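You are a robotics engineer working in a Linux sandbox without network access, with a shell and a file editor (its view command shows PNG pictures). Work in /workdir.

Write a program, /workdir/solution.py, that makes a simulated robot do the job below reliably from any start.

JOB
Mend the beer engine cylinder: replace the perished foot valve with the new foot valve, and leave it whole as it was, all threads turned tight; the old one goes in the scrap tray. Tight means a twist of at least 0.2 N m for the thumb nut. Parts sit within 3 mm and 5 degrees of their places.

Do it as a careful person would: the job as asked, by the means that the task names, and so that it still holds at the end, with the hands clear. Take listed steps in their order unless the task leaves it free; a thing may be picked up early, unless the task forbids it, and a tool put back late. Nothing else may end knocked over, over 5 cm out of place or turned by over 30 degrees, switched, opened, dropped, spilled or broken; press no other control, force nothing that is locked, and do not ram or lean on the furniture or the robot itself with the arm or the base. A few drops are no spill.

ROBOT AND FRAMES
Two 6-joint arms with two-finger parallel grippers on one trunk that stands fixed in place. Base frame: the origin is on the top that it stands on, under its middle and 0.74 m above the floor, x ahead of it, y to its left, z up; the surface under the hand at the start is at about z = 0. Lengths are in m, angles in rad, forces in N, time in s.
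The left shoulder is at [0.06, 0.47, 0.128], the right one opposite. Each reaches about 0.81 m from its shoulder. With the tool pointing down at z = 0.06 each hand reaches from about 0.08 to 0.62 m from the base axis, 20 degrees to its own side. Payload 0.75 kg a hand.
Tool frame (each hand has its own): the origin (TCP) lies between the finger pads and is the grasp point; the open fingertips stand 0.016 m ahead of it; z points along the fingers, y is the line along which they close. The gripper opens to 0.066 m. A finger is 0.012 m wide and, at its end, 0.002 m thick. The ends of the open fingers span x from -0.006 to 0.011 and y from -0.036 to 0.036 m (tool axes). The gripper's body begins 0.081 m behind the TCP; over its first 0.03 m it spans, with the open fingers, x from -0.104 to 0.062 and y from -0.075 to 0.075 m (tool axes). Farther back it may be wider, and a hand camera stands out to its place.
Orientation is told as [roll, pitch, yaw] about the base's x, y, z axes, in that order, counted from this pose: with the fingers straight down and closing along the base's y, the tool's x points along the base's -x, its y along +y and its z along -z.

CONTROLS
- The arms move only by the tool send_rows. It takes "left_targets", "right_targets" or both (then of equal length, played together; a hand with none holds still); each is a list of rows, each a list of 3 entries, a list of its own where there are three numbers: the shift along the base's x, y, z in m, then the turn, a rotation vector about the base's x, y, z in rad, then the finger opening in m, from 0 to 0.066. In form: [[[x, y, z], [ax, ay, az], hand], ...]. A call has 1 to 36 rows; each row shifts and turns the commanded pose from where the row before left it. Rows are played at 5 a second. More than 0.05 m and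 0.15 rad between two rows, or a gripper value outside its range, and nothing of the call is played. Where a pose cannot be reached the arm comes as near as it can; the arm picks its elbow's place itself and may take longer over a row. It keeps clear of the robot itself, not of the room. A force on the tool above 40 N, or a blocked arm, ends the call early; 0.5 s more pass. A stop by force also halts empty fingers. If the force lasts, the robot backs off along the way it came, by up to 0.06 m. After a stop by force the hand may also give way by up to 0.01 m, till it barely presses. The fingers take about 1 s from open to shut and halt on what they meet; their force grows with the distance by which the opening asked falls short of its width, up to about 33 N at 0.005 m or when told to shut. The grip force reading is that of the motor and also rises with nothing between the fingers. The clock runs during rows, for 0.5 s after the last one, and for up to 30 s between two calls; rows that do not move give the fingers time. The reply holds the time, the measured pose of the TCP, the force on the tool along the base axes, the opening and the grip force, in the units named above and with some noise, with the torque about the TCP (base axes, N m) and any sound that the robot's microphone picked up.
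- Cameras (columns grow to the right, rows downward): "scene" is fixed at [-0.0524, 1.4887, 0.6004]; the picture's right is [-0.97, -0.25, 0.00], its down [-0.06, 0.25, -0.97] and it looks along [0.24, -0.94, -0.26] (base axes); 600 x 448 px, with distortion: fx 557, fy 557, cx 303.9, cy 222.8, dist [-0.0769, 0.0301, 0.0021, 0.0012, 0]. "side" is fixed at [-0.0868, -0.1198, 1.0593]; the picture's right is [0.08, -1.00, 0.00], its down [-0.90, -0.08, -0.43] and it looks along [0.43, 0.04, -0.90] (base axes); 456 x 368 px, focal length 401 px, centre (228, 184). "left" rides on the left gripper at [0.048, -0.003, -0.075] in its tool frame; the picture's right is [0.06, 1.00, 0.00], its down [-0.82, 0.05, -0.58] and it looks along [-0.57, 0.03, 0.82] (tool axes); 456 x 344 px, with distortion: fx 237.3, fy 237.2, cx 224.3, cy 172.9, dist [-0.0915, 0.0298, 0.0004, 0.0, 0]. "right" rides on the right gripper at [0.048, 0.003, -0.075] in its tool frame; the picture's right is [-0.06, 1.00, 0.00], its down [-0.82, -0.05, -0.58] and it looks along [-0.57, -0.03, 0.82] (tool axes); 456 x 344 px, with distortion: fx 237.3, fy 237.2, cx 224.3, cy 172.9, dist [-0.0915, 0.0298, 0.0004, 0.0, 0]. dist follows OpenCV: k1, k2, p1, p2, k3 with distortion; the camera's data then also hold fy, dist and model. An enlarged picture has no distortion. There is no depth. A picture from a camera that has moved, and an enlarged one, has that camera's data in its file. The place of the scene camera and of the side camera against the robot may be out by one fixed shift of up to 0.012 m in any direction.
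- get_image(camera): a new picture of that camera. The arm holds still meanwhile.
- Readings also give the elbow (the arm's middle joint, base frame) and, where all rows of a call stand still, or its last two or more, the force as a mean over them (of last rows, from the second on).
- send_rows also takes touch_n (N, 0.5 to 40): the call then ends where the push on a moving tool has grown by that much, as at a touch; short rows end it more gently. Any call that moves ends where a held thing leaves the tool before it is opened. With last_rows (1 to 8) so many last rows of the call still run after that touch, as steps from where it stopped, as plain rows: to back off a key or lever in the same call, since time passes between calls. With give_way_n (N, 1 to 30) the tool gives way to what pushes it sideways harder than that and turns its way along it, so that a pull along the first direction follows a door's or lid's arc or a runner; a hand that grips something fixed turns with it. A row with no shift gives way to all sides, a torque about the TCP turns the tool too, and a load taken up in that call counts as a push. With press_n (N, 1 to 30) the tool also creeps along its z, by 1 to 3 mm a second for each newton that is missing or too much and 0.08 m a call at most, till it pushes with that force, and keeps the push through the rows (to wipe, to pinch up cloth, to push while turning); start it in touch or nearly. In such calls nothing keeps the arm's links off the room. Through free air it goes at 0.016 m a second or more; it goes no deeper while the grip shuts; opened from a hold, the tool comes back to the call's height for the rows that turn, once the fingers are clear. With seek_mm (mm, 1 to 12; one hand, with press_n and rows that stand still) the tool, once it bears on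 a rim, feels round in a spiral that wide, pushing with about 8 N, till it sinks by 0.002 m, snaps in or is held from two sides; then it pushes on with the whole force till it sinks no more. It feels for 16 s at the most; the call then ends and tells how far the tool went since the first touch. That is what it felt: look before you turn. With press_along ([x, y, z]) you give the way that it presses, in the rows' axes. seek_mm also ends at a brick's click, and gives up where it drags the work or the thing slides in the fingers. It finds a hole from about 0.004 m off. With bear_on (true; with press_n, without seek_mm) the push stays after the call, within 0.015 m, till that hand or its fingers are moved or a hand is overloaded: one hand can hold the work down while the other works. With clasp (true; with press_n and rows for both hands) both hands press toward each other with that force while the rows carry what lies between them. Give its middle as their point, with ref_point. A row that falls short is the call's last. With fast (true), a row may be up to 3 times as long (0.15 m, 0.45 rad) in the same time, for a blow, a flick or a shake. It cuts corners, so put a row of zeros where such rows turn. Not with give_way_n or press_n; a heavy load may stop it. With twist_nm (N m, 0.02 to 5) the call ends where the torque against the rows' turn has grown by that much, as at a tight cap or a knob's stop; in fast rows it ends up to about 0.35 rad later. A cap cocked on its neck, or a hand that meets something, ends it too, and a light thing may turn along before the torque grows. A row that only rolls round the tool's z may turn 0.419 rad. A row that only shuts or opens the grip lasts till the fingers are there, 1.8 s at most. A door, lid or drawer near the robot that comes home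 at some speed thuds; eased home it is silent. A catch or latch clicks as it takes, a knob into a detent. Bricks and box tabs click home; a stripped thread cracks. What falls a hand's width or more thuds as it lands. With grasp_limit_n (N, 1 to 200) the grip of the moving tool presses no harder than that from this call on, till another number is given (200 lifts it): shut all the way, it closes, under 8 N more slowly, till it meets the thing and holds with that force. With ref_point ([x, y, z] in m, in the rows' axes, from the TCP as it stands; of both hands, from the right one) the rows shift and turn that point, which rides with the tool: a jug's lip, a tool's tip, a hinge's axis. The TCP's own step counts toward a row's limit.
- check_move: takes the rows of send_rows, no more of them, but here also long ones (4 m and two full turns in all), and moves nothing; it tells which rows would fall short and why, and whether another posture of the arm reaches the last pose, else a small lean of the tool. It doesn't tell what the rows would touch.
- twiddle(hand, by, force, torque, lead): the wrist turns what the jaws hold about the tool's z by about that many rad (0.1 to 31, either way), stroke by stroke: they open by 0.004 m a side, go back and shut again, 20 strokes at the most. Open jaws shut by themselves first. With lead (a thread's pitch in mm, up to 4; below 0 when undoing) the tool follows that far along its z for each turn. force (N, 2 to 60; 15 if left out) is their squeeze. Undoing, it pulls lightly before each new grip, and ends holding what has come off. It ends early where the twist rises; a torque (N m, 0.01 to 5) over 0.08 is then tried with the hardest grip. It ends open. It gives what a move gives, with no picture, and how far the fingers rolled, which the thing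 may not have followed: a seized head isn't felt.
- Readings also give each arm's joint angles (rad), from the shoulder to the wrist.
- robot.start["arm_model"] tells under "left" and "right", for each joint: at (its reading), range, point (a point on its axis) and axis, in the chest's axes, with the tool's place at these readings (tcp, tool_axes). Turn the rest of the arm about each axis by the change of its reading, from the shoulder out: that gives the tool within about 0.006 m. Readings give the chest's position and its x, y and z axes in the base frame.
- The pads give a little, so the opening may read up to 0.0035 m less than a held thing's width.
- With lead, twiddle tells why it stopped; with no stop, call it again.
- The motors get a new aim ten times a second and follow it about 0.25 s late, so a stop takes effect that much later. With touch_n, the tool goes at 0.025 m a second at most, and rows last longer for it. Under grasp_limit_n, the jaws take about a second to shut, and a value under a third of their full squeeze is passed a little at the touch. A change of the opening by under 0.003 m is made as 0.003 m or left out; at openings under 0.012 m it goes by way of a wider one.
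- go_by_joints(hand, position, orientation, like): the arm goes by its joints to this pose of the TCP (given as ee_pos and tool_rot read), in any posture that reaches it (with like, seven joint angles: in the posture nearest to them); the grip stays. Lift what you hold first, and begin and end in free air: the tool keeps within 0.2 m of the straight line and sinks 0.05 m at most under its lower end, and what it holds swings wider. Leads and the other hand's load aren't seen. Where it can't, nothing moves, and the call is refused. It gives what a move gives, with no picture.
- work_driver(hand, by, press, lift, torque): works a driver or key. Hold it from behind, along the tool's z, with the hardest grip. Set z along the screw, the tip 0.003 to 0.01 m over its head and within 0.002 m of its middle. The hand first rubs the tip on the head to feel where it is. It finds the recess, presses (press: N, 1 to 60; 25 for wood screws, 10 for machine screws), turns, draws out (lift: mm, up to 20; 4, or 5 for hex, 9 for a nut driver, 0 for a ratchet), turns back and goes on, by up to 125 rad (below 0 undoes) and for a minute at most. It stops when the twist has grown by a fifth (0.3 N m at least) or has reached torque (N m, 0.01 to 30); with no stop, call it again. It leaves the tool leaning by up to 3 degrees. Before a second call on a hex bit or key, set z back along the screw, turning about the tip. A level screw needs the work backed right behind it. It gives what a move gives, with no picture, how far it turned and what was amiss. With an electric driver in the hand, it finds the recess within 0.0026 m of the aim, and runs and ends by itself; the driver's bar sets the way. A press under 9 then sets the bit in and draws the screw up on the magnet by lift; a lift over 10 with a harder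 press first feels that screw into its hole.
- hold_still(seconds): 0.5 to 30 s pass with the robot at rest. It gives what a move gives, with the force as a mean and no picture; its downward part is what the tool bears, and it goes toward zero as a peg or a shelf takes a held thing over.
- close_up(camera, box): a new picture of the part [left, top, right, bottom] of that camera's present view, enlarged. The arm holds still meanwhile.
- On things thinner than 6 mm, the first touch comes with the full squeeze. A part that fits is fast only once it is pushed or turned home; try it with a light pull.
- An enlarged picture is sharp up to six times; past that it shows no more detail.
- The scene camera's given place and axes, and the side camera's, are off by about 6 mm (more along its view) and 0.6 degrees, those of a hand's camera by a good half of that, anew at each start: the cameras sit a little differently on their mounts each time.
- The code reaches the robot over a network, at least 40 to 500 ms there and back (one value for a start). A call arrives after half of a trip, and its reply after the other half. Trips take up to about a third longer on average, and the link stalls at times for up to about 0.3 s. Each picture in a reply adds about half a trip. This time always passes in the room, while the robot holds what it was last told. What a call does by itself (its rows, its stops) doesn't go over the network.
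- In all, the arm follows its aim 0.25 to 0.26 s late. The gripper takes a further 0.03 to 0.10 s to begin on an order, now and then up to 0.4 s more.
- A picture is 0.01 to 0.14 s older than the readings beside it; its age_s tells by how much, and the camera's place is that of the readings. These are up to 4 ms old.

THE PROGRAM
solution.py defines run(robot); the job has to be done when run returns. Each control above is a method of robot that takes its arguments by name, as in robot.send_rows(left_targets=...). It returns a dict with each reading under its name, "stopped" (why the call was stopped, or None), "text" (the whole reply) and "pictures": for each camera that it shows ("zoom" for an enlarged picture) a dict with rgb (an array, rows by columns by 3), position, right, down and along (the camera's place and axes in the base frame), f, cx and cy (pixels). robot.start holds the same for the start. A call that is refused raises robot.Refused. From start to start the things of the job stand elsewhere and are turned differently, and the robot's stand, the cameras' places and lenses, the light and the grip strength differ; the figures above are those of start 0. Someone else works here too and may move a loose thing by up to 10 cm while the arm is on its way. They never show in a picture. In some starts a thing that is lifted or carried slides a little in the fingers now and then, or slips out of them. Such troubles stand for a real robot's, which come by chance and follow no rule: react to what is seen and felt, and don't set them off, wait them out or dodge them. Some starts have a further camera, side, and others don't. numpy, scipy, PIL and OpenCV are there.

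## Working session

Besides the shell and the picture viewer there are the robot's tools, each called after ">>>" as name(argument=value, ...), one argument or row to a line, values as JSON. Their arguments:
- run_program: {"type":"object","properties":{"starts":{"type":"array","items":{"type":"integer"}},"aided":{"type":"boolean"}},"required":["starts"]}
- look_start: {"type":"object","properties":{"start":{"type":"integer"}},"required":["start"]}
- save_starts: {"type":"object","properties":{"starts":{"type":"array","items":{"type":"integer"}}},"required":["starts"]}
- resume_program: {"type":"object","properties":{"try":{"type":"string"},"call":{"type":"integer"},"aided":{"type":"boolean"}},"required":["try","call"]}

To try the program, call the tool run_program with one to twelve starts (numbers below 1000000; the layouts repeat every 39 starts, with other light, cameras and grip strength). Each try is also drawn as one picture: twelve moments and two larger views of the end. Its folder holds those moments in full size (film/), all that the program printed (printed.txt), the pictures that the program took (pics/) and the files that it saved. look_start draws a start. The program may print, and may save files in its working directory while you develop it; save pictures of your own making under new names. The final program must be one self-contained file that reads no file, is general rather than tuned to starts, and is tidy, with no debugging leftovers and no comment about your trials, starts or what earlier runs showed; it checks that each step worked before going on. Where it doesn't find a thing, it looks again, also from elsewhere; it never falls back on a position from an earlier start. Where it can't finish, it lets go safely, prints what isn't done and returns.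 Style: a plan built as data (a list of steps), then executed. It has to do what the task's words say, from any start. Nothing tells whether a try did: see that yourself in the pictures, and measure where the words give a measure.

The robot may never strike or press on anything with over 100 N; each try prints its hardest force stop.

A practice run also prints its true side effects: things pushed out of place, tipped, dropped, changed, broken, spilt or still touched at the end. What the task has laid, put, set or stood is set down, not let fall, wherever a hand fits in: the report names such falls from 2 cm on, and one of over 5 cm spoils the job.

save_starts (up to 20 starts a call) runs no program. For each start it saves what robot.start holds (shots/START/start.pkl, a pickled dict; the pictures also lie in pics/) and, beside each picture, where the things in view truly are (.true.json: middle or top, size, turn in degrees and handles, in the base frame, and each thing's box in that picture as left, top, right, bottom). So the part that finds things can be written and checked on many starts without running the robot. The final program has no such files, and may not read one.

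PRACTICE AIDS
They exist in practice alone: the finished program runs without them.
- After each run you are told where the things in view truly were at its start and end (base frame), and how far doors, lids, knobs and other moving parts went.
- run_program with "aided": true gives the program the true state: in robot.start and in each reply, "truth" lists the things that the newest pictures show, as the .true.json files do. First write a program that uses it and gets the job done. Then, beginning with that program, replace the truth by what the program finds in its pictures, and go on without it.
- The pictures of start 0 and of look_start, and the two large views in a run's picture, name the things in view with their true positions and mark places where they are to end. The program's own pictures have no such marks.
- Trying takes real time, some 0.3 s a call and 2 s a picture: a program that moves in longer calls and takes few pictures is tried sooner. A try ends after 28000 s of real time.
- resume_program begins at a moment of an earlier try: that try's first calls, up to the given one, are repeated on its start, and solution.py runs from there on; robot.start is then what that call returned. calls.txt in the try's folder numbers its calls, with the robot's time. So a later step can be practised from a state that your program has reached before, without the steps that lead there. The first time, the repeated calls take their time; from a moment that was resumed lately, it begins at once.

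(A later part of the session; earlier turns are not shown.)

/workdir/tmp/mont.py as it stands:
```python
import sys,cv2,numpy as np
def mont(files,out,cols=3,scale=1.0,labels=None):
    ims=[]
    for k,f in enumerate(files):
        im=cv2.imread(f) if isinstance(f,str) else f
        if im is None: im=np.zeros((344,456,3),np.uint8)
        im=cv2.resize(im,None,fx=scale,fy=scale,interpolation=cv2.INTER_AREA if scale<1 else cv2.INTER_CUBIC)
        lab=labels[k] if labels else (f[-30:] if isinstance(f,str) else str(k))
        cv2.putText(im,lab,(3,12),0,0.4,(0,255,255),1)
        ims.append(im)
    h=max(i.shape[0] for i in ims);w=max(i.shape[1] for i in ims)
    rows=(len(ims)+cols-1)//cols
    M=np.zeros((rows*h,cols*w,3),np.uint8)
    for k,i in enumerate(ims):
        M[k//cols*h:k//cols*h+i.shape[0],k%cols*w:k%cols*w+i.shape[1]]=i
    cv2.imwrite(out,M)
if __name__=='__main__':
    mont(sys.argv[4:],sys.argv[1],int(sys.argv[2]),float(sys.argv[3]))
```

View /workdir/tmp/m.png

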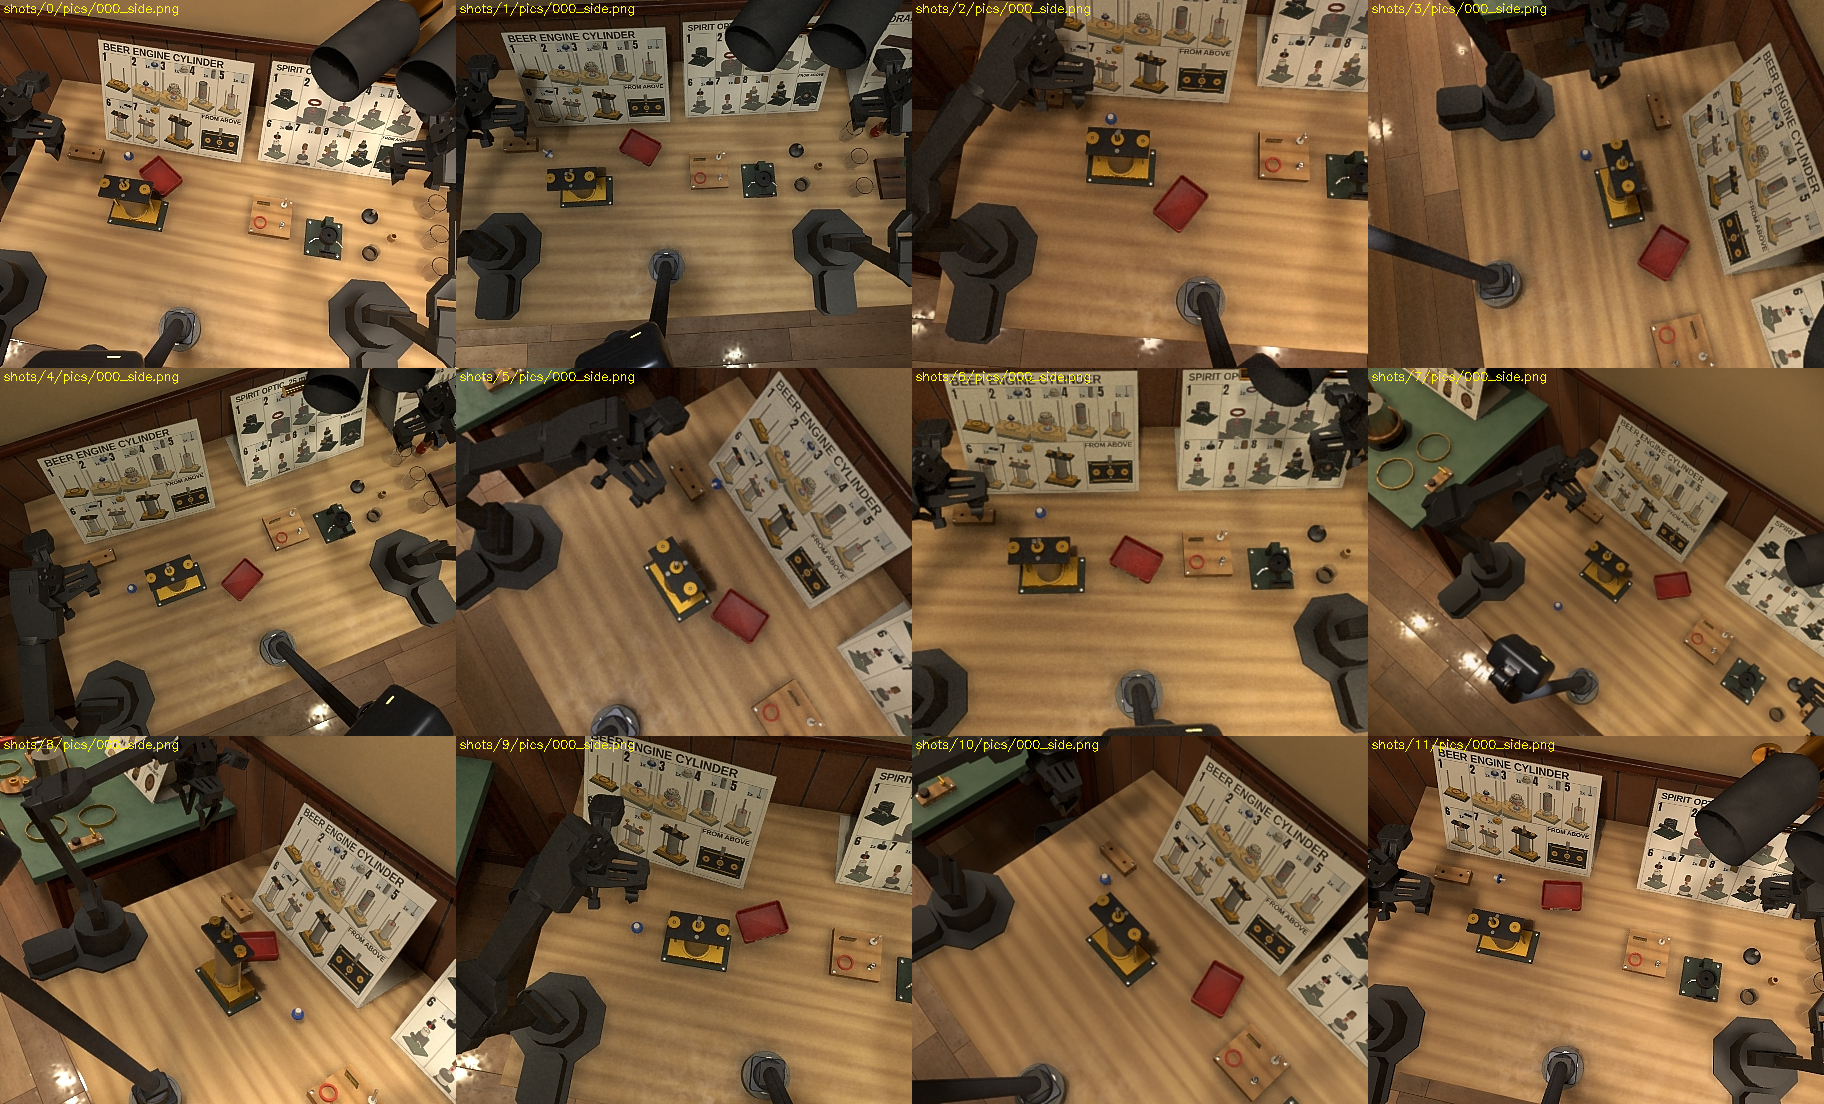

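```bash
cd /workdir; cat > solution.py <<'E'
import numpy as np, cv2
def run(robot):
    def sv(n,r):
        cv2.imwrite(n+'.png', r['pictures']['zoom']['rgb'][:,:,::-1]); print(n, {k:(v if k!='rgb' else v.shape) for k,v in r['pictures']['zoom'].items()})
    sv('a1',robot.close_up(camera='side',box=[95,35,175,100]))
    sv('a2',robot.close_up(camera='side',box=[165,45,260,115]))
    sv('a3',robot.close_up(camera='side',box=[100,90,180,155]))
    sv('a4',robot.close_up(camera='side',box=[170,100,250,165]))
    sv('a5',robot.close_up(camera='side',box=[90,150,190,235]))
    sv('a6',robot.close_up(camera='side',box=[60,130,140,190]))
    sv('b1',robot.close_up(camera='scene',box=[250,215,360,320]))
    sv('b2',robot.close_up(camera='scene',box=[180,270,260,340]))
    r=robot.close_up(camera='left',box=[10,30,170,150]); sv('c1',r)
    print(r['text'])
    for t in robot.start.get('truth',[]): print(t)
E
```

```text
(no output)
```

>>> run_program(
  starts=[0],
  aided=true,
)

```text
start 0: the program ran to its end; ended at 1 s after 9 calls; force stops 0; side effects: none; picture: runs/003_start0/film.png
truly, at the start (base frame, m): foot valve middle [0.47, 0.219, 0.017], turned 52.0 degrees; steel barrel middle [0.3, 0.162, 0.097], turned -94.0 degrees; piston middle [0.3, 0.161, 0.136], turned -94.0 degrees; top cover middle [0.3, 0.162, 0.165], turned -94.0 degrees; thumb nut middle [0.304, 0.211, 0.172], turned -94.0 degrees; thumb nut middle [0.296, 0.112, 0.172], turned -94.0 degrees; scrap tray top [0.414, 0.114, 0.004], turned 49.0 degrees; tasting glass middle [0.285, -0.645, 0.035], turned 86.0 degrees; tasting glass middle [0.373, -0.652, 0.035], turned 86.0 degrees; tasting glass middle [0.197, -0.638, 0.035], turned 86.0 degrees; valve spindle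 middle [0.344, -0.243, 0.043], turned 86.0 degrees; coil spring middle [0.286, -0.239, 0.037], turned 86.0 degrees; leaflet middle [0.577, -0.382, 0.133], turned -94.0 degrees; red miniature middle [0.365, -0.736, 0.053], turned -94.0 degrees; scrap tray middle [0.414, 0.114, 0.013], turned 49.0 degrees; sealing ring middle [0.29, -0.181, 0.033], turned 86.0 degrees
truly, at the end (base frame, m): foot valve middle [0.47, 0.219, 0.017], turned 52.0 degrees; valve cage middle [0.3, 0.162, 0.047], turned -94.0 degrees; steel barrel middle [0.3, 0.162, 0.097], turned -94.0 degrees; piston middle [0.3, 0.161, 0.136], turned -94.0 degrees; top cover middle [0.3, 0.162, 0.165], turned -94.0 degrees; thumb nut middle [0.304, 0.211, 0.172], turned -94.0 degrees; thumb nut middle [0.296, 0.112, 0.172], turned -94.0 degrees; scrap tray top [0.414, 0.114, 0.004], turned 49.0 degrees; tasting glass middle [0.285, -0.645, 0.035], turned 86.0 degrees; tasting glass middle [0.373, -0.652, 0.035], turned 86.0 degrees; tasting glass middle [0.197, -0.638, 0.035], turned 86.0 degrees; valve spindle middle [0.344, -0.243, 0.043], turned 86.0 degrees; coil spring middle [0.286, -0.239, 0.037], turned 86.0 degrees; leaflet middle [0.577, -0.382, 0.133], turned -94.0 degrees; red miniature middle [0.365, -0.736, 0.053], turned -94.0 degrees; scrap tray middle [0.414, 0.114, 0.013], turned 49.0 degrees
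600, 3)}
c1 {'position': array([0.2463, 0.2952, 0.4086]), 'right': array([-0.0586,  0.9983,  0.0111]), 'down': array([0.8255, 0.0421, 0.5628]), 'along': array([ 0.5613,  0.0421, -0.8265]), 'f': 615.7, 'cx': 597.6, 'cy': 402.8, 'age_s': 0.076, 'rgb': (347, 456, 3)}
2.59 times; it has an f, cx and cy of its own
{'name': 'foot valve', 'centre': [0.47, 0.219, 0.017], 'size': [0.028, 0.028, 0.034], 'yaw': 52.0, 'tilt': 0, 'foot_top_z': [0.0, 0.034]}
{'name': 'steel barrel', 'centre': [0.3, 0.162, 0.097], 'size': [0.056, 0.056, 0.115], 'yaw': -94.0, 'tilt': 0, 'foot_top_z': [0.04, 0.155]}
{'name': 'piston', 'centre': [0.3, 0.161, 0.136], 'size': [0.049, 0.049, 0.152], 'yaw': -94.0, 'tilt': 0, 'foot_top_z': [0.06, 0.212]}
{'name': 'top cover', 'centre': [0.3, 0.162, 0.165], 'size': [0.126, 0.058, 0.032], 'yaw': -94.0, 'tilt': 0, 'foot_top_z': [0.149, 0.181]}
{'name': 'thumb nut', 'centre': [0.304, 0.211, 0.172], 'size': [0.026, 0.026, 0.014], 'yaw': -94.0, 'tilt': 0, 'foot_top_z': [0.165, 0.179]}
{'name': 'thumb nut', 'centre': [0.296, 0.112, 0.172], 'size': [0.026, 0.026, 0.014], 'yaw': -94.0, 'tilt': 0, 'foot_top_z': [0.165, 0.179]}
{'name': 'scrap tray', 'top': [0.414, 0.114, 0.004], 'size': [0.104, 0.074], 'yaw': 49.0}
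{'name': 'tasting glass', 'centre': [0.285, -0.645, 0.035], 'size': [0.05, 0.05, 0.07], 'yaw': 86.0, 'tilt': 0, 'foot_top_z': [0.0, 0.07]}
{'name': 'tasting glass', 'centre': [0.373, -0.652, 0.035], 'size': [0.05, 0.05, 0.07], 'yaw': 86.0, 'tilt': 0, 'foot_top_z': [0.0, 0.07]}
{'name': 'tasting glass', 'centre': [0.197, -0.638, 0.035], 'size': [0.05, 0.05, 0.07], 'yaw': 86.0, 'tilt': 0, 'foot_top_z': [0.0, 0.07]}
{'name': 'valve spindle', 'centre': [0.344, -0.243, 0.043], 'size': [0.016, 0.016, 0.076], 'yaw': 86.0, 'tilt': 0, 'foot_top_z': [0.005, 0.081]}
{'name': 'coil spring', 'centre': [0.286, -0.239, 0.037], 'size': [0.012, 0.012, 0.03], 'yaw': 86.0, 'tilt': 0, 'foot_top_z': [0.022, 0.052]}
{'name': 'leaflet', 'centre': [0.577, -0.382, 0.133], 'size': [0.42, 0.193, 0.265], 'yaw': -94.0, 'tilt': 0, 'foot_top_z': [0.0, 0.265]}
{'name': 'red miniature', 'centre': [0.365, -0.736, 0.053], 'size': [0.031, 0.031, 0.106], 'yaw': -94.0, 'tilt': 0, 'foot_top_z': [0.0, 0.106]}
{'name': 'scrap tray', 'centre': [0.414, 0.114, 0.013], 'size': [0.11, 0.08, 0.026], 'yaw': 49.0, 'tilt': 0, 'foot_top_z': [0.0, 0.026]}
{'name': 'sealing ring', 'centre': [0.29, -0.181, 0.033], 'size': [0.036, 0.036, 0.005], 'yaw': 86.0, 'tilt': 0, 'foot_top_z': [0.03, 0.035]}
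```

```bash
cd /workdir; ls runs/003_start0 runs/003_start0/*/; cat runs/003_start0/calls.txt; cd runs/003_start0; python3 ../../tmp/mont.py ../../tmp/m.png 3 1.3 a1.png a2.png a3.png a4.png a5.png a6.png b1.png b2.png c1.png
```

```text
runs/003_start0:
a1.png
a2.png
a3.png
a4.png
a5.png
a6.png
b1.png
b2.png
c1.png
calls.txt
film
film.png
pics
printed.txt
solution.py

runs/003_start0/film/:
00_0s.png
01_0s.png
02_0s.png
03_0s.png
04_0s.png
05_0s.png
06_1s.png
07_1s.png
08_1s.png
09_1s.png
10_1s.png
11_1s.png

runs/003_start0/pics/:
000_left.json
000_left.png
000_right.json
000_right.png
000_scene.json
000_scene.png
000_side.json
000_side.png
001_zoom.json
001_zoom.png
002_zoom.json
002_zoom.png
003_zoom.json
003_zoom.png
004_zoom.json
004_zoom.png
005_zoom.json
005_zoom.png
006_zoom.json
006_zoom.png
007_zoom.json
007_zoom.png
008_zoom.json
008_zoom.png
009_zoom.json
009_zoom.png
1 0.1 s close_up
2 0.2 s close_up
3 0.3 s close_up
4 0.4 s close_up
5 0.5 s close_up
6 0.7 s close_up
7 0.8 s close_up
8 0.9 s close_up
9 1.0 s close_up
```

View /workdir/tmp/m.png

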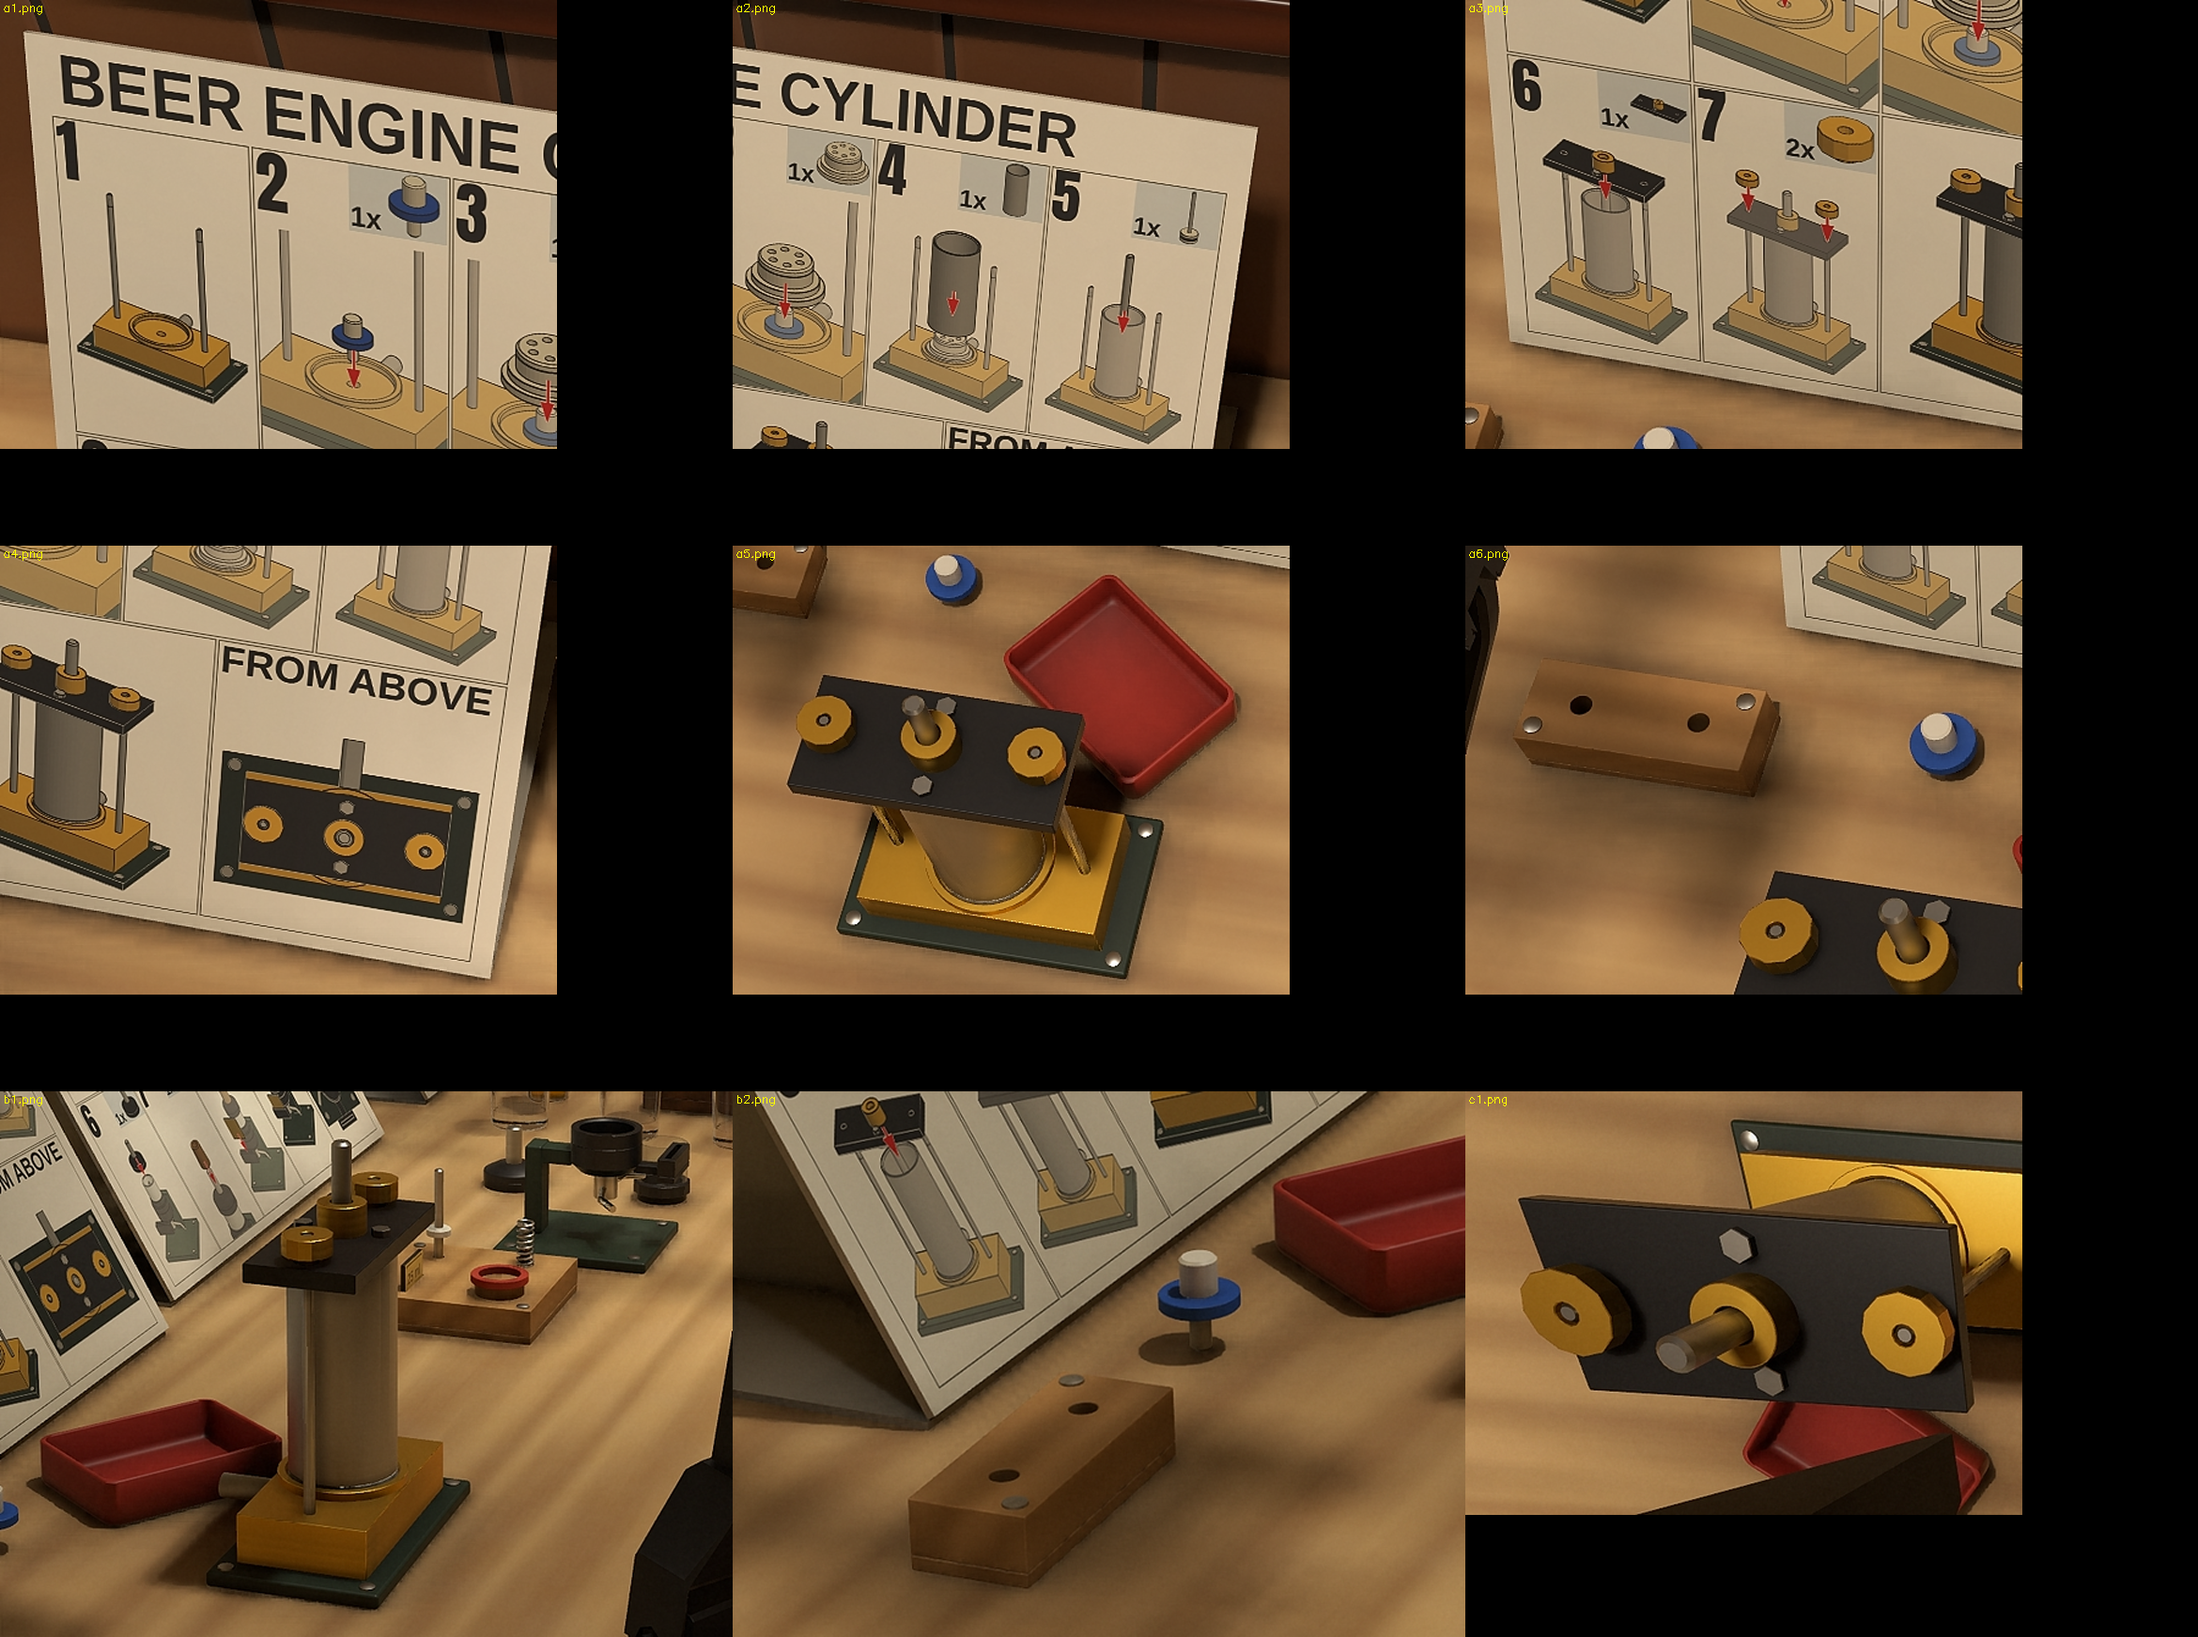

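```bash
cd /workdir; cat > tmp/summ.py <<'E'
import json,glob,pickle,os
for i in range(39):
    th={}
    for f in glob.glob(f'shots/{i}/pics/*.true.json'):
        for t in json.load(open(f))['things']:
            if 'centre' in t: th[t['name']]=t
    s=pickle.load(open(f'shots/{i}/start.pkl','rb'))
    g=lambda n:(th[n]['centre'][:2],th[n]['yaw'],th[n]['tilt']) if n in th else None
    print(i, len(s['pictures']),'L',[round(x,2) for x in s['left_ee_pos']],'cyl',g('top cover')[:2],'v',g('foot valve'),'tray',g('scrap tray'), 'cam',s['pictures']['scene']['position'].round(1), s['chest position'][2], s['arm_model']['left']['point'][1])
E
python3 tmp/summ.py; cat > tmp/topview.py <<'E'
import sys,pickle,numpy as np,cv2
sys.path.insert(0,'tmp')
from mont import mont
def proj(p,P):
    d=P-p['position']; x=d@p['right']/(d@p['along']); y=d@p['down']/(d@p['along'])
    if 'dist' in p:
        k1,k2,p1,p2,k3=p['dist']; r=x*x+y*y; s=1+k1*r+k2*r*r
        x,y=x*s+2*p1*x*y+p2*(r+2*x*x), y*s+p1*(r+2*y*y)+2*p2*x*y
    return p['cx']+p['f']*x, p['cy']+p.get('fy',p['f'])*y
ims=[]
for i in range(39):
    s=pickle.load(open(f'shots/{i}/start.pkl','rb'))
    p=s['pictures'].get('side',s['pictures']['scene'])
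    X,Y=np.meshgrid(np.arange(0.7,-0.05,-0.003),np.arange(0.65,-0.2,-0.003),indexing='ij')
    u,v=proj(p,np.stack([X,Y,0*X],-1))
    im=cv2.remap(np.ascontiguousarray(p['rgb'][:,:,::-1]),u.astype('f4'),v.astype('f4'),cv2.INTER_LINEAR)
    for x in np.arange(0,0.7,0.1):
        for y in np.arange(-0.1,0.65,0.1):
            cv2.circle(im,(int((0.65-y)/0.003),int((0.7-x)/0.003)),1,(0,255,0),-1)
    ims.append(im)
mont(ims,'tmp/m.png',7)
E
python3 tmp/topview.py
```

```text
0 4 L [0.29, 0.3, 0.33] cyl ([0.3, 0.162], -94.0) v ([0.47, 0.219], 52.0, 0) tray ([0.414, 0.114], 49.0, 0) cam [-0.1  1.5  0.6] 0.1279 [0.06, 0.47, 0.0]
1 4 L [0.27, 0.32, 0.37] cyl ([0.225, 0.242], -88.0) v ([0.344, 0.364], 38.0, 121) tray None cam [0.1 0.8 0.6] 0.1279 [0.06, 0.47, 0.0]
2 4 L [0.29, 0.3, 0.33] cyl ([0.284, 0.203], -87.0) v ([0.392, 0.24], -17.0, 0) tray ([0.207, 0.06], 148.0, 0) cam [-0.4  0.6  0.4] 0.1279 [0.06, 0.47, 0.0]
3 4 L [0.27, 0.32, 0.33] cyl ([0.295, 0.186], -84.0) v ([0.226, 0.297], 22.0, 0) tray None cam [ 0.  -0.9  0.5] 0.1281 [0.06, 0.47, 0.0]
4 4 L [0.28, 0.38, 0.33] cyl ([0.291, 0.185], -94.0) v ([0.332, 0.313], -177.0, 0) tray None cam [-0.4 -0.7  0.4] 0.128 [0.06, 0.47, 0.0]
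5 4 L [0.3, 0.29, 0.36] cyl ([0.295, 0.164], -96.0) v ([0.518, 0.295], 65.0, 121) tray None cam [-0.6 -0.8  0.7] 0.1281 [0.06, 0.47, 0.0]
6 4 L [0.31, 0.28, 0.33] cyl ([0.301, 0.167], -97.0) v ([0.463, 0.183], 37.0, 0) tray ([0.31, -0.036], -127.0, 0) cam [-0.3 -0.7  0.6] 0.1281 [0.06, 0.47, 0.0]
7 4 L [0.28, 0.35, 0.33] cyl ([0.297, 0.19], -85.0) v ([0.122, 0.229], 5.0, 0) tray None cam [-0.7  0.9  0.6] 0.128 [0.06, 0.47, 0.0]
8 4 L [0.31, 0.4, 0.33] cyl ([0.264, 0.191], -87.0) v ([0.355, 0.034], 20.0, 0) tray ([0.379, 0.253], 154.0, 0) cam [ 0.1 -0.9  0.5] 0.1279 [0.06, 0.47, 0.0]
9 4 L [0.25, 0.34, 0.37] cyl ([0.265, 0.183], -92.0) v ([0.293, 0.328], -32.0, 0) tray None cam [-0.6 -1.   0.6] 0.1282 [0.06, 0.47, 0.0]
10 4 L [0.31, 0.38, 0.33] cyl ([0.303, 0.171], -84.0) v ([0.373, 0.349], -88.0, 0) tray None cam [-0.4  0.5  0.4] 0.128 [0.06, 0.47, 0.0]
11 4 L [0.28, 0.31, 0.33] cyl ([0.305, 0.184], -97.0) v ([0.481, 0.232], 168.0, 90) tray None cam [-0.4 -0.6  0.6] 0.128 [0.06, 0.47, 0.0]
12 4 L [0.3, 0.46, 0.33] cyl ([0.286, 0.2], -85.0) v ([0.198, 0.271], 145.0, 0) tray ([0.404, 0.285], 115.0, 0) cam [-0.1  0.8  0.5] 0.128 [0.06, 0.47, 0.0]
13 4 L [0.31, 0.41, 0.33] cyl ([0.285, 0.168], -96.0) v ([0.537, 0.376], 60.0, 0) tray None cam [-0.   1.2  0.6] 0.1278 [0.06, 0.47, 0.0]
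14 4 L [0.3, 0.29, 0.36] cyl ([0.305, 0.166], -90.0) v ([0.399, 0.034], -66.0, 0) tray None cam [ 0.4 -0.9  0.5] 0.128 [0.06, 0.47, 0.0]
15 4 L [0.27, 0.32, 0.33] cyl ([0.262, 0.152], -89.0) v ([0.199, 0.282], 172.0, 0) tray None cam [ 0.1 -1.   0.4] 0.128 [0.06, 0.47, 0.0]
16 4 L [0.32, 0.4, 0.33] cyl ([0.252, 0.194], -90.0) v ([0.356, 0.308], 61.0, 0) tray None cam [-0.2  1.1  0.6] 0.1281 [0.06, 0.47, 0.0]
17 4 L [0.28, 0.44, 0.33] cyl ([0.251, 0.19], -89.0) v ([0.294, 0.319], -180.0, 0) tray None cam [ 0.4 -0.9  0.5] 0.128 [0.06, 0.47, 0.0]
18 4 L [0.31, 0.42, 0.33] cyl ([0.221, 0.187], -85.0) v ([0.212, 0.326], -70.0, 0) tray None cam [-0.   0.8  0.5] 0.128 [0.06, 0.47, 0.0]
19 4 L [0.31, 0.28, 0.33] cyl ([0.322, 0.144], -93.0) v ([0.514, 0.365], 24.0, 1) tray None cam [-0.8 -0.5  0.7] 0.128 [0.06, 0.47, 0.0]
20 4 L [0.26, 0.33, 0.37] cyl ([0.215, 0.168], -85.0) v ([0.115, 0.221], 137.0, 0) tray None cam [-0.4  0.6  0.6] 0.128 [0.06, 0.47, 0.0]
21 4 L [0.3, 0.38, 0.33] cyl ([0.285, 0.164], -93.0) v ([0.439, 0.235], 172.0, 121) tray None cam [-0.   0.8  0.5] 0.1278 [0.06, 0.47, 0.0]
22 4 L [0.28, 0.32, 0.33] cyl ([0.241, 0.198], -87.0) v ([0.263, 0.333], -117.0, 0) tray None cam [0.  0.8 0.4] 0.1278 [0.06, 0.47, 0.0]
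23 4 L [0.34, 0.45, 0.33] cyl ([0.285, 0.215], -94.0) v ([0.365, 0.06], -163.0, 0) tray None cam [-0.3 -0.7  0.4] 0.1281 [0.06, 0.47, 0.0]
24 4 L [0.33, 0.43, 0.33] cyl ([0.303, 0.187], -91.0) v ([0.417, 0.269], 38.0, 0) tray None cam [ 0.1 -0.9  0.4] 0.1279 [0.06, 0.47, 0.0]
25 4 L [0.28, 0.32, 0.36] cyl ([0.219, 0.177], -87.0) v ([0.055, 0.124], -80.0, 0) tray None cam [-0.5 -0.8  0.4] 0.1281 [0.06, 0.47, 0.0]
26 4 L [0.29, 0.38, 0.37] cyl ([0.311, 0.172], -96.0) v ([0.197, 0.189], -139.0, 0) tray None cam [-0.4 -0.7  0.6] 0.1281 [0.06, 0.47, 0.0]
27 4 L [0.29, 0.2, 0.33] cyl ([0.329, 0.123], -95.0) v ([0.453, 0.148], 60.0, 0) tray None cam [-0.6 -0.9  0.5] 0.1279 [0.06, 0.47, 0.0]
28 4 L [0.35, 0.46, 0.33] cyl ([0.266, 0.186], -89.0) v ([0.328, 0.345], -142.0, 0) tray None cam [ 0.  -0.9  0.5] 0.128 [0.06, 0.47, 0.0]
29 4 L [0.28, 0.22, 0.33] cyl ([0.338, 0.147], -97.0) v ([0.506, 0.175], 126.0, 0) tray None cam [0.2 0.8 0.5] 0.128 [0.06, 0.47, 0.0]
30 4 L [0.29, 0.3, 0.36] cyl ([0.204, 0.173], -84.0) v ([0.311, 0.119], -21.0, 0) tray None cam [ 0.3 -0.9  0.6] 0.128 [0.06, 0.47, 0.0]
31 4 L [0.27, 0.36, 0.37] cyl ([0.282, 0.214], -83.0) v ([0.315, 0.052], 6.0, 0) tray None cam [ 0.1 -0.9  0.4] 0.128 [0.06, 0.47, 0.0]
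32 4 L [0.3, 0.29, 0.33] cyl ([0.294, 0.166], -96.0) v ([0.416, 0.128], -167.0, 0) tray None cam [-0.8 -0.8  0.5] 0.128 [0.06, 0.47, 0.0]
33 4 L [0.32, 0.4, 0.33] cyl ([0.309, 0.14], -92.0) v ([0.427, 0.125], -92.0, 0) tray ([0.313, 0.291], -7.0, 0) cam [-0.3 -0.6  0.6] 0.128 [0.06, 0.47, 0.0]
34 4 L [0.34, 0.47, 0.33] cyl ([0.3, 0.179], -86.0) v ([0.366, 0.312], -97.0, 0) tray None cam [0.1 0.9 0.4] 0.1279 [0.06, 0.47, 0.0]
35 4 L [0.35, 0.42, 0.33] cyl ([0.279, 0.226], -88.0) v ([0.158, 0.286], 107.0, 0) tray None cam [-0.4 -0.7  0.6] 0.1282 [0.06, 0.47, 0.0]
36 4 L [0.34, 0.43, 0.33] cyl ([0.294, 0.2], -85.0) v ([0.402, 0.105], -64.0, 0) tray None cam [ 0.1 -0.9  0.5] 0.128 [0.06, 0.47, 0.0]
37 4 L [0.33, 0.44, 0.33] cyl ([0.288, 0.177], -92.0) v ([0.208, 0.278], -159.0, 0) tray ([0.416, 0.208], 164.0, 0) cam [-0.4 -0.6  0.5] 0.128 [0.06, 0.47, 0.0]
38 4 L [0.29, 0.31, 0.33] cyl ([0.21, 0.188], -85.0) v ([0.266, 0.305], -33.0, 0) tray None cam [-0.   0.9  0.5] 0.128 [0.06, 0.47, 0.0]
```

View /workdir/tmp/m.png

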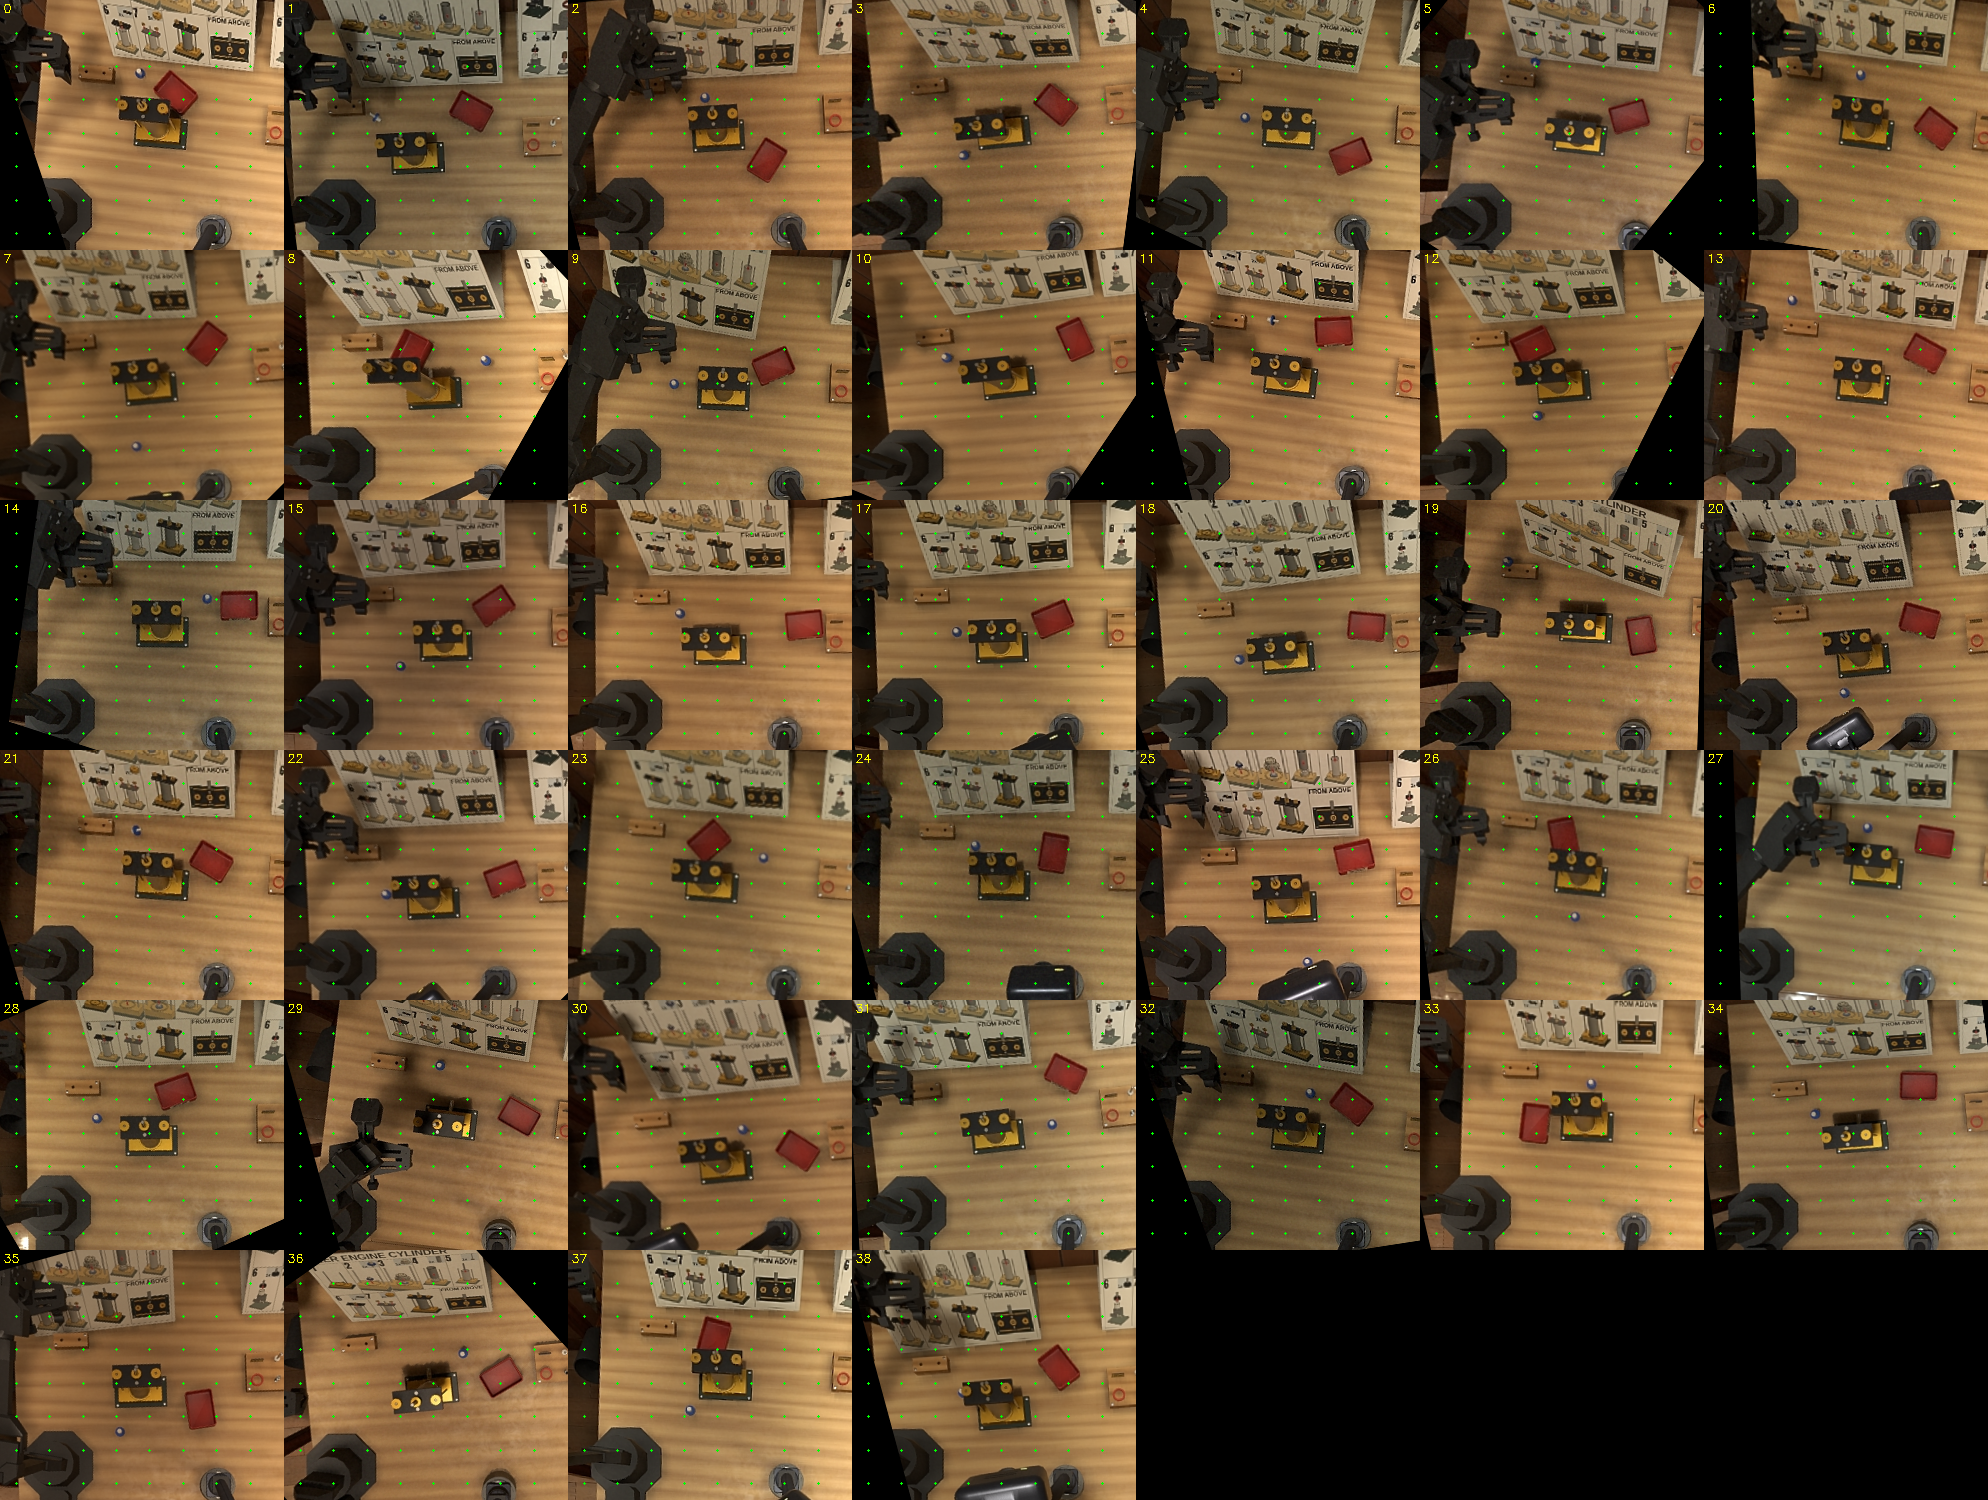

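```bash
cd /workdir; cat > tmp/xlib.py <<'E'
import numpy as np, cv2, pickle
from scipy.spatial.transform import Rotation as Rot
np.set_printoptions(precision=4,suppress=True,linewidth=160)
R0=np.diag([-1.,1,-1])
def rpy2R(r): return Rot.from_euler('xyz',r).as_matrix()@R0
def R2rpy(R): return Rot.from_matrix(R@R0.T).as_euler('xyz')
def rv(R): return Rot.from_matrix(R).as_rotvec()
def RV(v): return Rot.from_rotvec(v).as_matrix()
def ori(yaw=0,pitch=0,roll=0): return rpy2R(np.radians([roll,pitch,yaw]))
class X:
    def __init__(s,robot,h='left'):
        s.r=robot; s.h=h; s.last=robot.start; s.log=[]; s.g=0.066 if s.last[h+'_opening']>0.064 else s.last[h+'_opening']; s.n=0
    @property
    def p(s): return np.array(s.last[s.h+'_ee_pos'])
    @property
    def R(s): return rpy2R(s.last[s.h+'_tool_rot'])
    def show(s,tag=''):
        l=s.last;h=s.h
        print(f"{tag} t={l['time']:.1f} p={s.p} rot={np.degrees(l[h+'_tool_rot']).round(1)} F={l[h+'_ft_force']} T={l[h+'_wrist_torque']} o={l[h+'_opening']} gf={l[h+'_grasp_force']} q={np.degrees(l[h+'_joint angles']).round(0)[[0,1,3,4,5,6]]} st={l['stopped']}")
    def rows(s,rows,**k):
        r=s.r.send_rows(**{s.h+'_targets':[[list(map(float,a)),list(map(float,b)),float(c)] for a,b,c in rows]},**k); s.last=r; return r
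    def rel(s,d=(0,0,0),w=(0,0,0),step=0.03,astep=0.12,still=0,**k):
        d=np.array(d,float);w=np.array(w,float)
        n=int(max(1,np.ceil(np.linalg.norm(d)/step),np.ceil(np.linalg.norm(w)/astep)))
        rows=[(d/n,w/n,s.g)]*n+[((0,0,0),(0,0,0),s.g)]*still
        while rows:
            r=s.rows(rows[:36],**k); rows=rows[36:]
            if r['stopped']: break
        return r
    def go(s,p,R=None,it=1,**k):
        for i in range(it):
            r=s.rel(np.array(p)-s.p, rv(R@s.R.T) if R is not None else (0,0,0),**k)
        return r
    def grip(s,g,n=1,**k):
        s.g=g; return s.rows([((0,0,0),(0,0,0),g)]*n,**k)
    def pic(s,cam,name=None,box=None):
        r=s.r.get_image(camera=cam) if box is None else s.r.close_up(camera=cam,box=[int(b) for b in box])
        p=r['pictures'][cam if box is None else 'zoom']
        if name:
            cv2.imwrite(name+'.png',p['rgb'][:,:,::-1])
            pickle.dump(dict(pic=p,last={k:v for k,v in s.last.items() if k!='pictures'},truth=r.get('truth')),open(name+'.pkl','wb'))
        s.truth=r.get('truth')
        return p
    def zoom_at(s,cam,P,half,name):
        c=s.r.start['pictures'][cam]
        d=np.array(P)-c['position']; z=d@c['along']; u=c['cx']+c['f']*(d@c['right'])/z; v=c['cy']+c['f']*(d@c['down'])/z; w=half*c['f']/z
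        return s.pic(cam,name,[u-w*1.3,v-w,u+w*1.3,v+w])
    def things(s,words=('valve','barrel','piston','cover','nut')):
        for t in s.truth or []:
            if any(w in t['name'] for w in words) and 'spindle' not in t['name'] and 'centre' in t: print('     ',t['name'],t['centre'],t['size'],'yaw',t['yaw'],'tilt',t['tilt'])
E
cat > tmp/mk.sh <<'E'
cat tmp/xlib.py $1 > solution.py
E
cat > tmp/e1.py <<'E'
def run(robot):
    x=X(robot); x.show('start')
    r=x.rel((0,0,0)); print(r['text']); print(r.keys(), r['pictures'].keys())
    x.show('zero')
    x.rel((0,0.1,0)); x.show('y+.1')
    x.rel((0,0,0)); x.show('zero')
    for i in range(5):
        x.rel((0.002,0,0)); x.show('x+2')
    for i in range(5):
        x.rel((-0.002,0,0)); x.show('x-2')
    for i in range(5):
        x.rel((0,0.002,0)); x.show('y+2')
    for i in range(5):
        x.rel((0,-0.002,0)); x.show('y-2')
    for i in range(5):
        x.rel((0,0,0.002)); x.show('z+2')
    for i in range(5):
        x.rel((0,0,-0.002)); x.show('z-2')
    P=[0.3,0.45,0.25]
    for yaw in (14,104,-76):
        x.go(P,ori(yaw),it=2); x.show(f'yaw{yaw}')
        x.zoom_at('scene',np.add(P,[0,0,0.09]),0.13,f'g{yaw}')
        x.pic('left',f'l{yaw}')
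        if yaw==104:
            x.grip(0.03,3); x.show(); x.zoom_at('scene',np.add(P,[0,0,0.04]),0.07,f'h{yaw}'); x.pic('left','l30')
            x.grip(0.0,3); x.show(); x.zoom_at('scene',np.add(P,[0,0,0.04]),0.07,f'i{yaw}'); x.pic('left','l0')
            x.grip(0.066,3)
E
sh tmp/mk.sh tmp/e1.py
```

```text
(no output)
```

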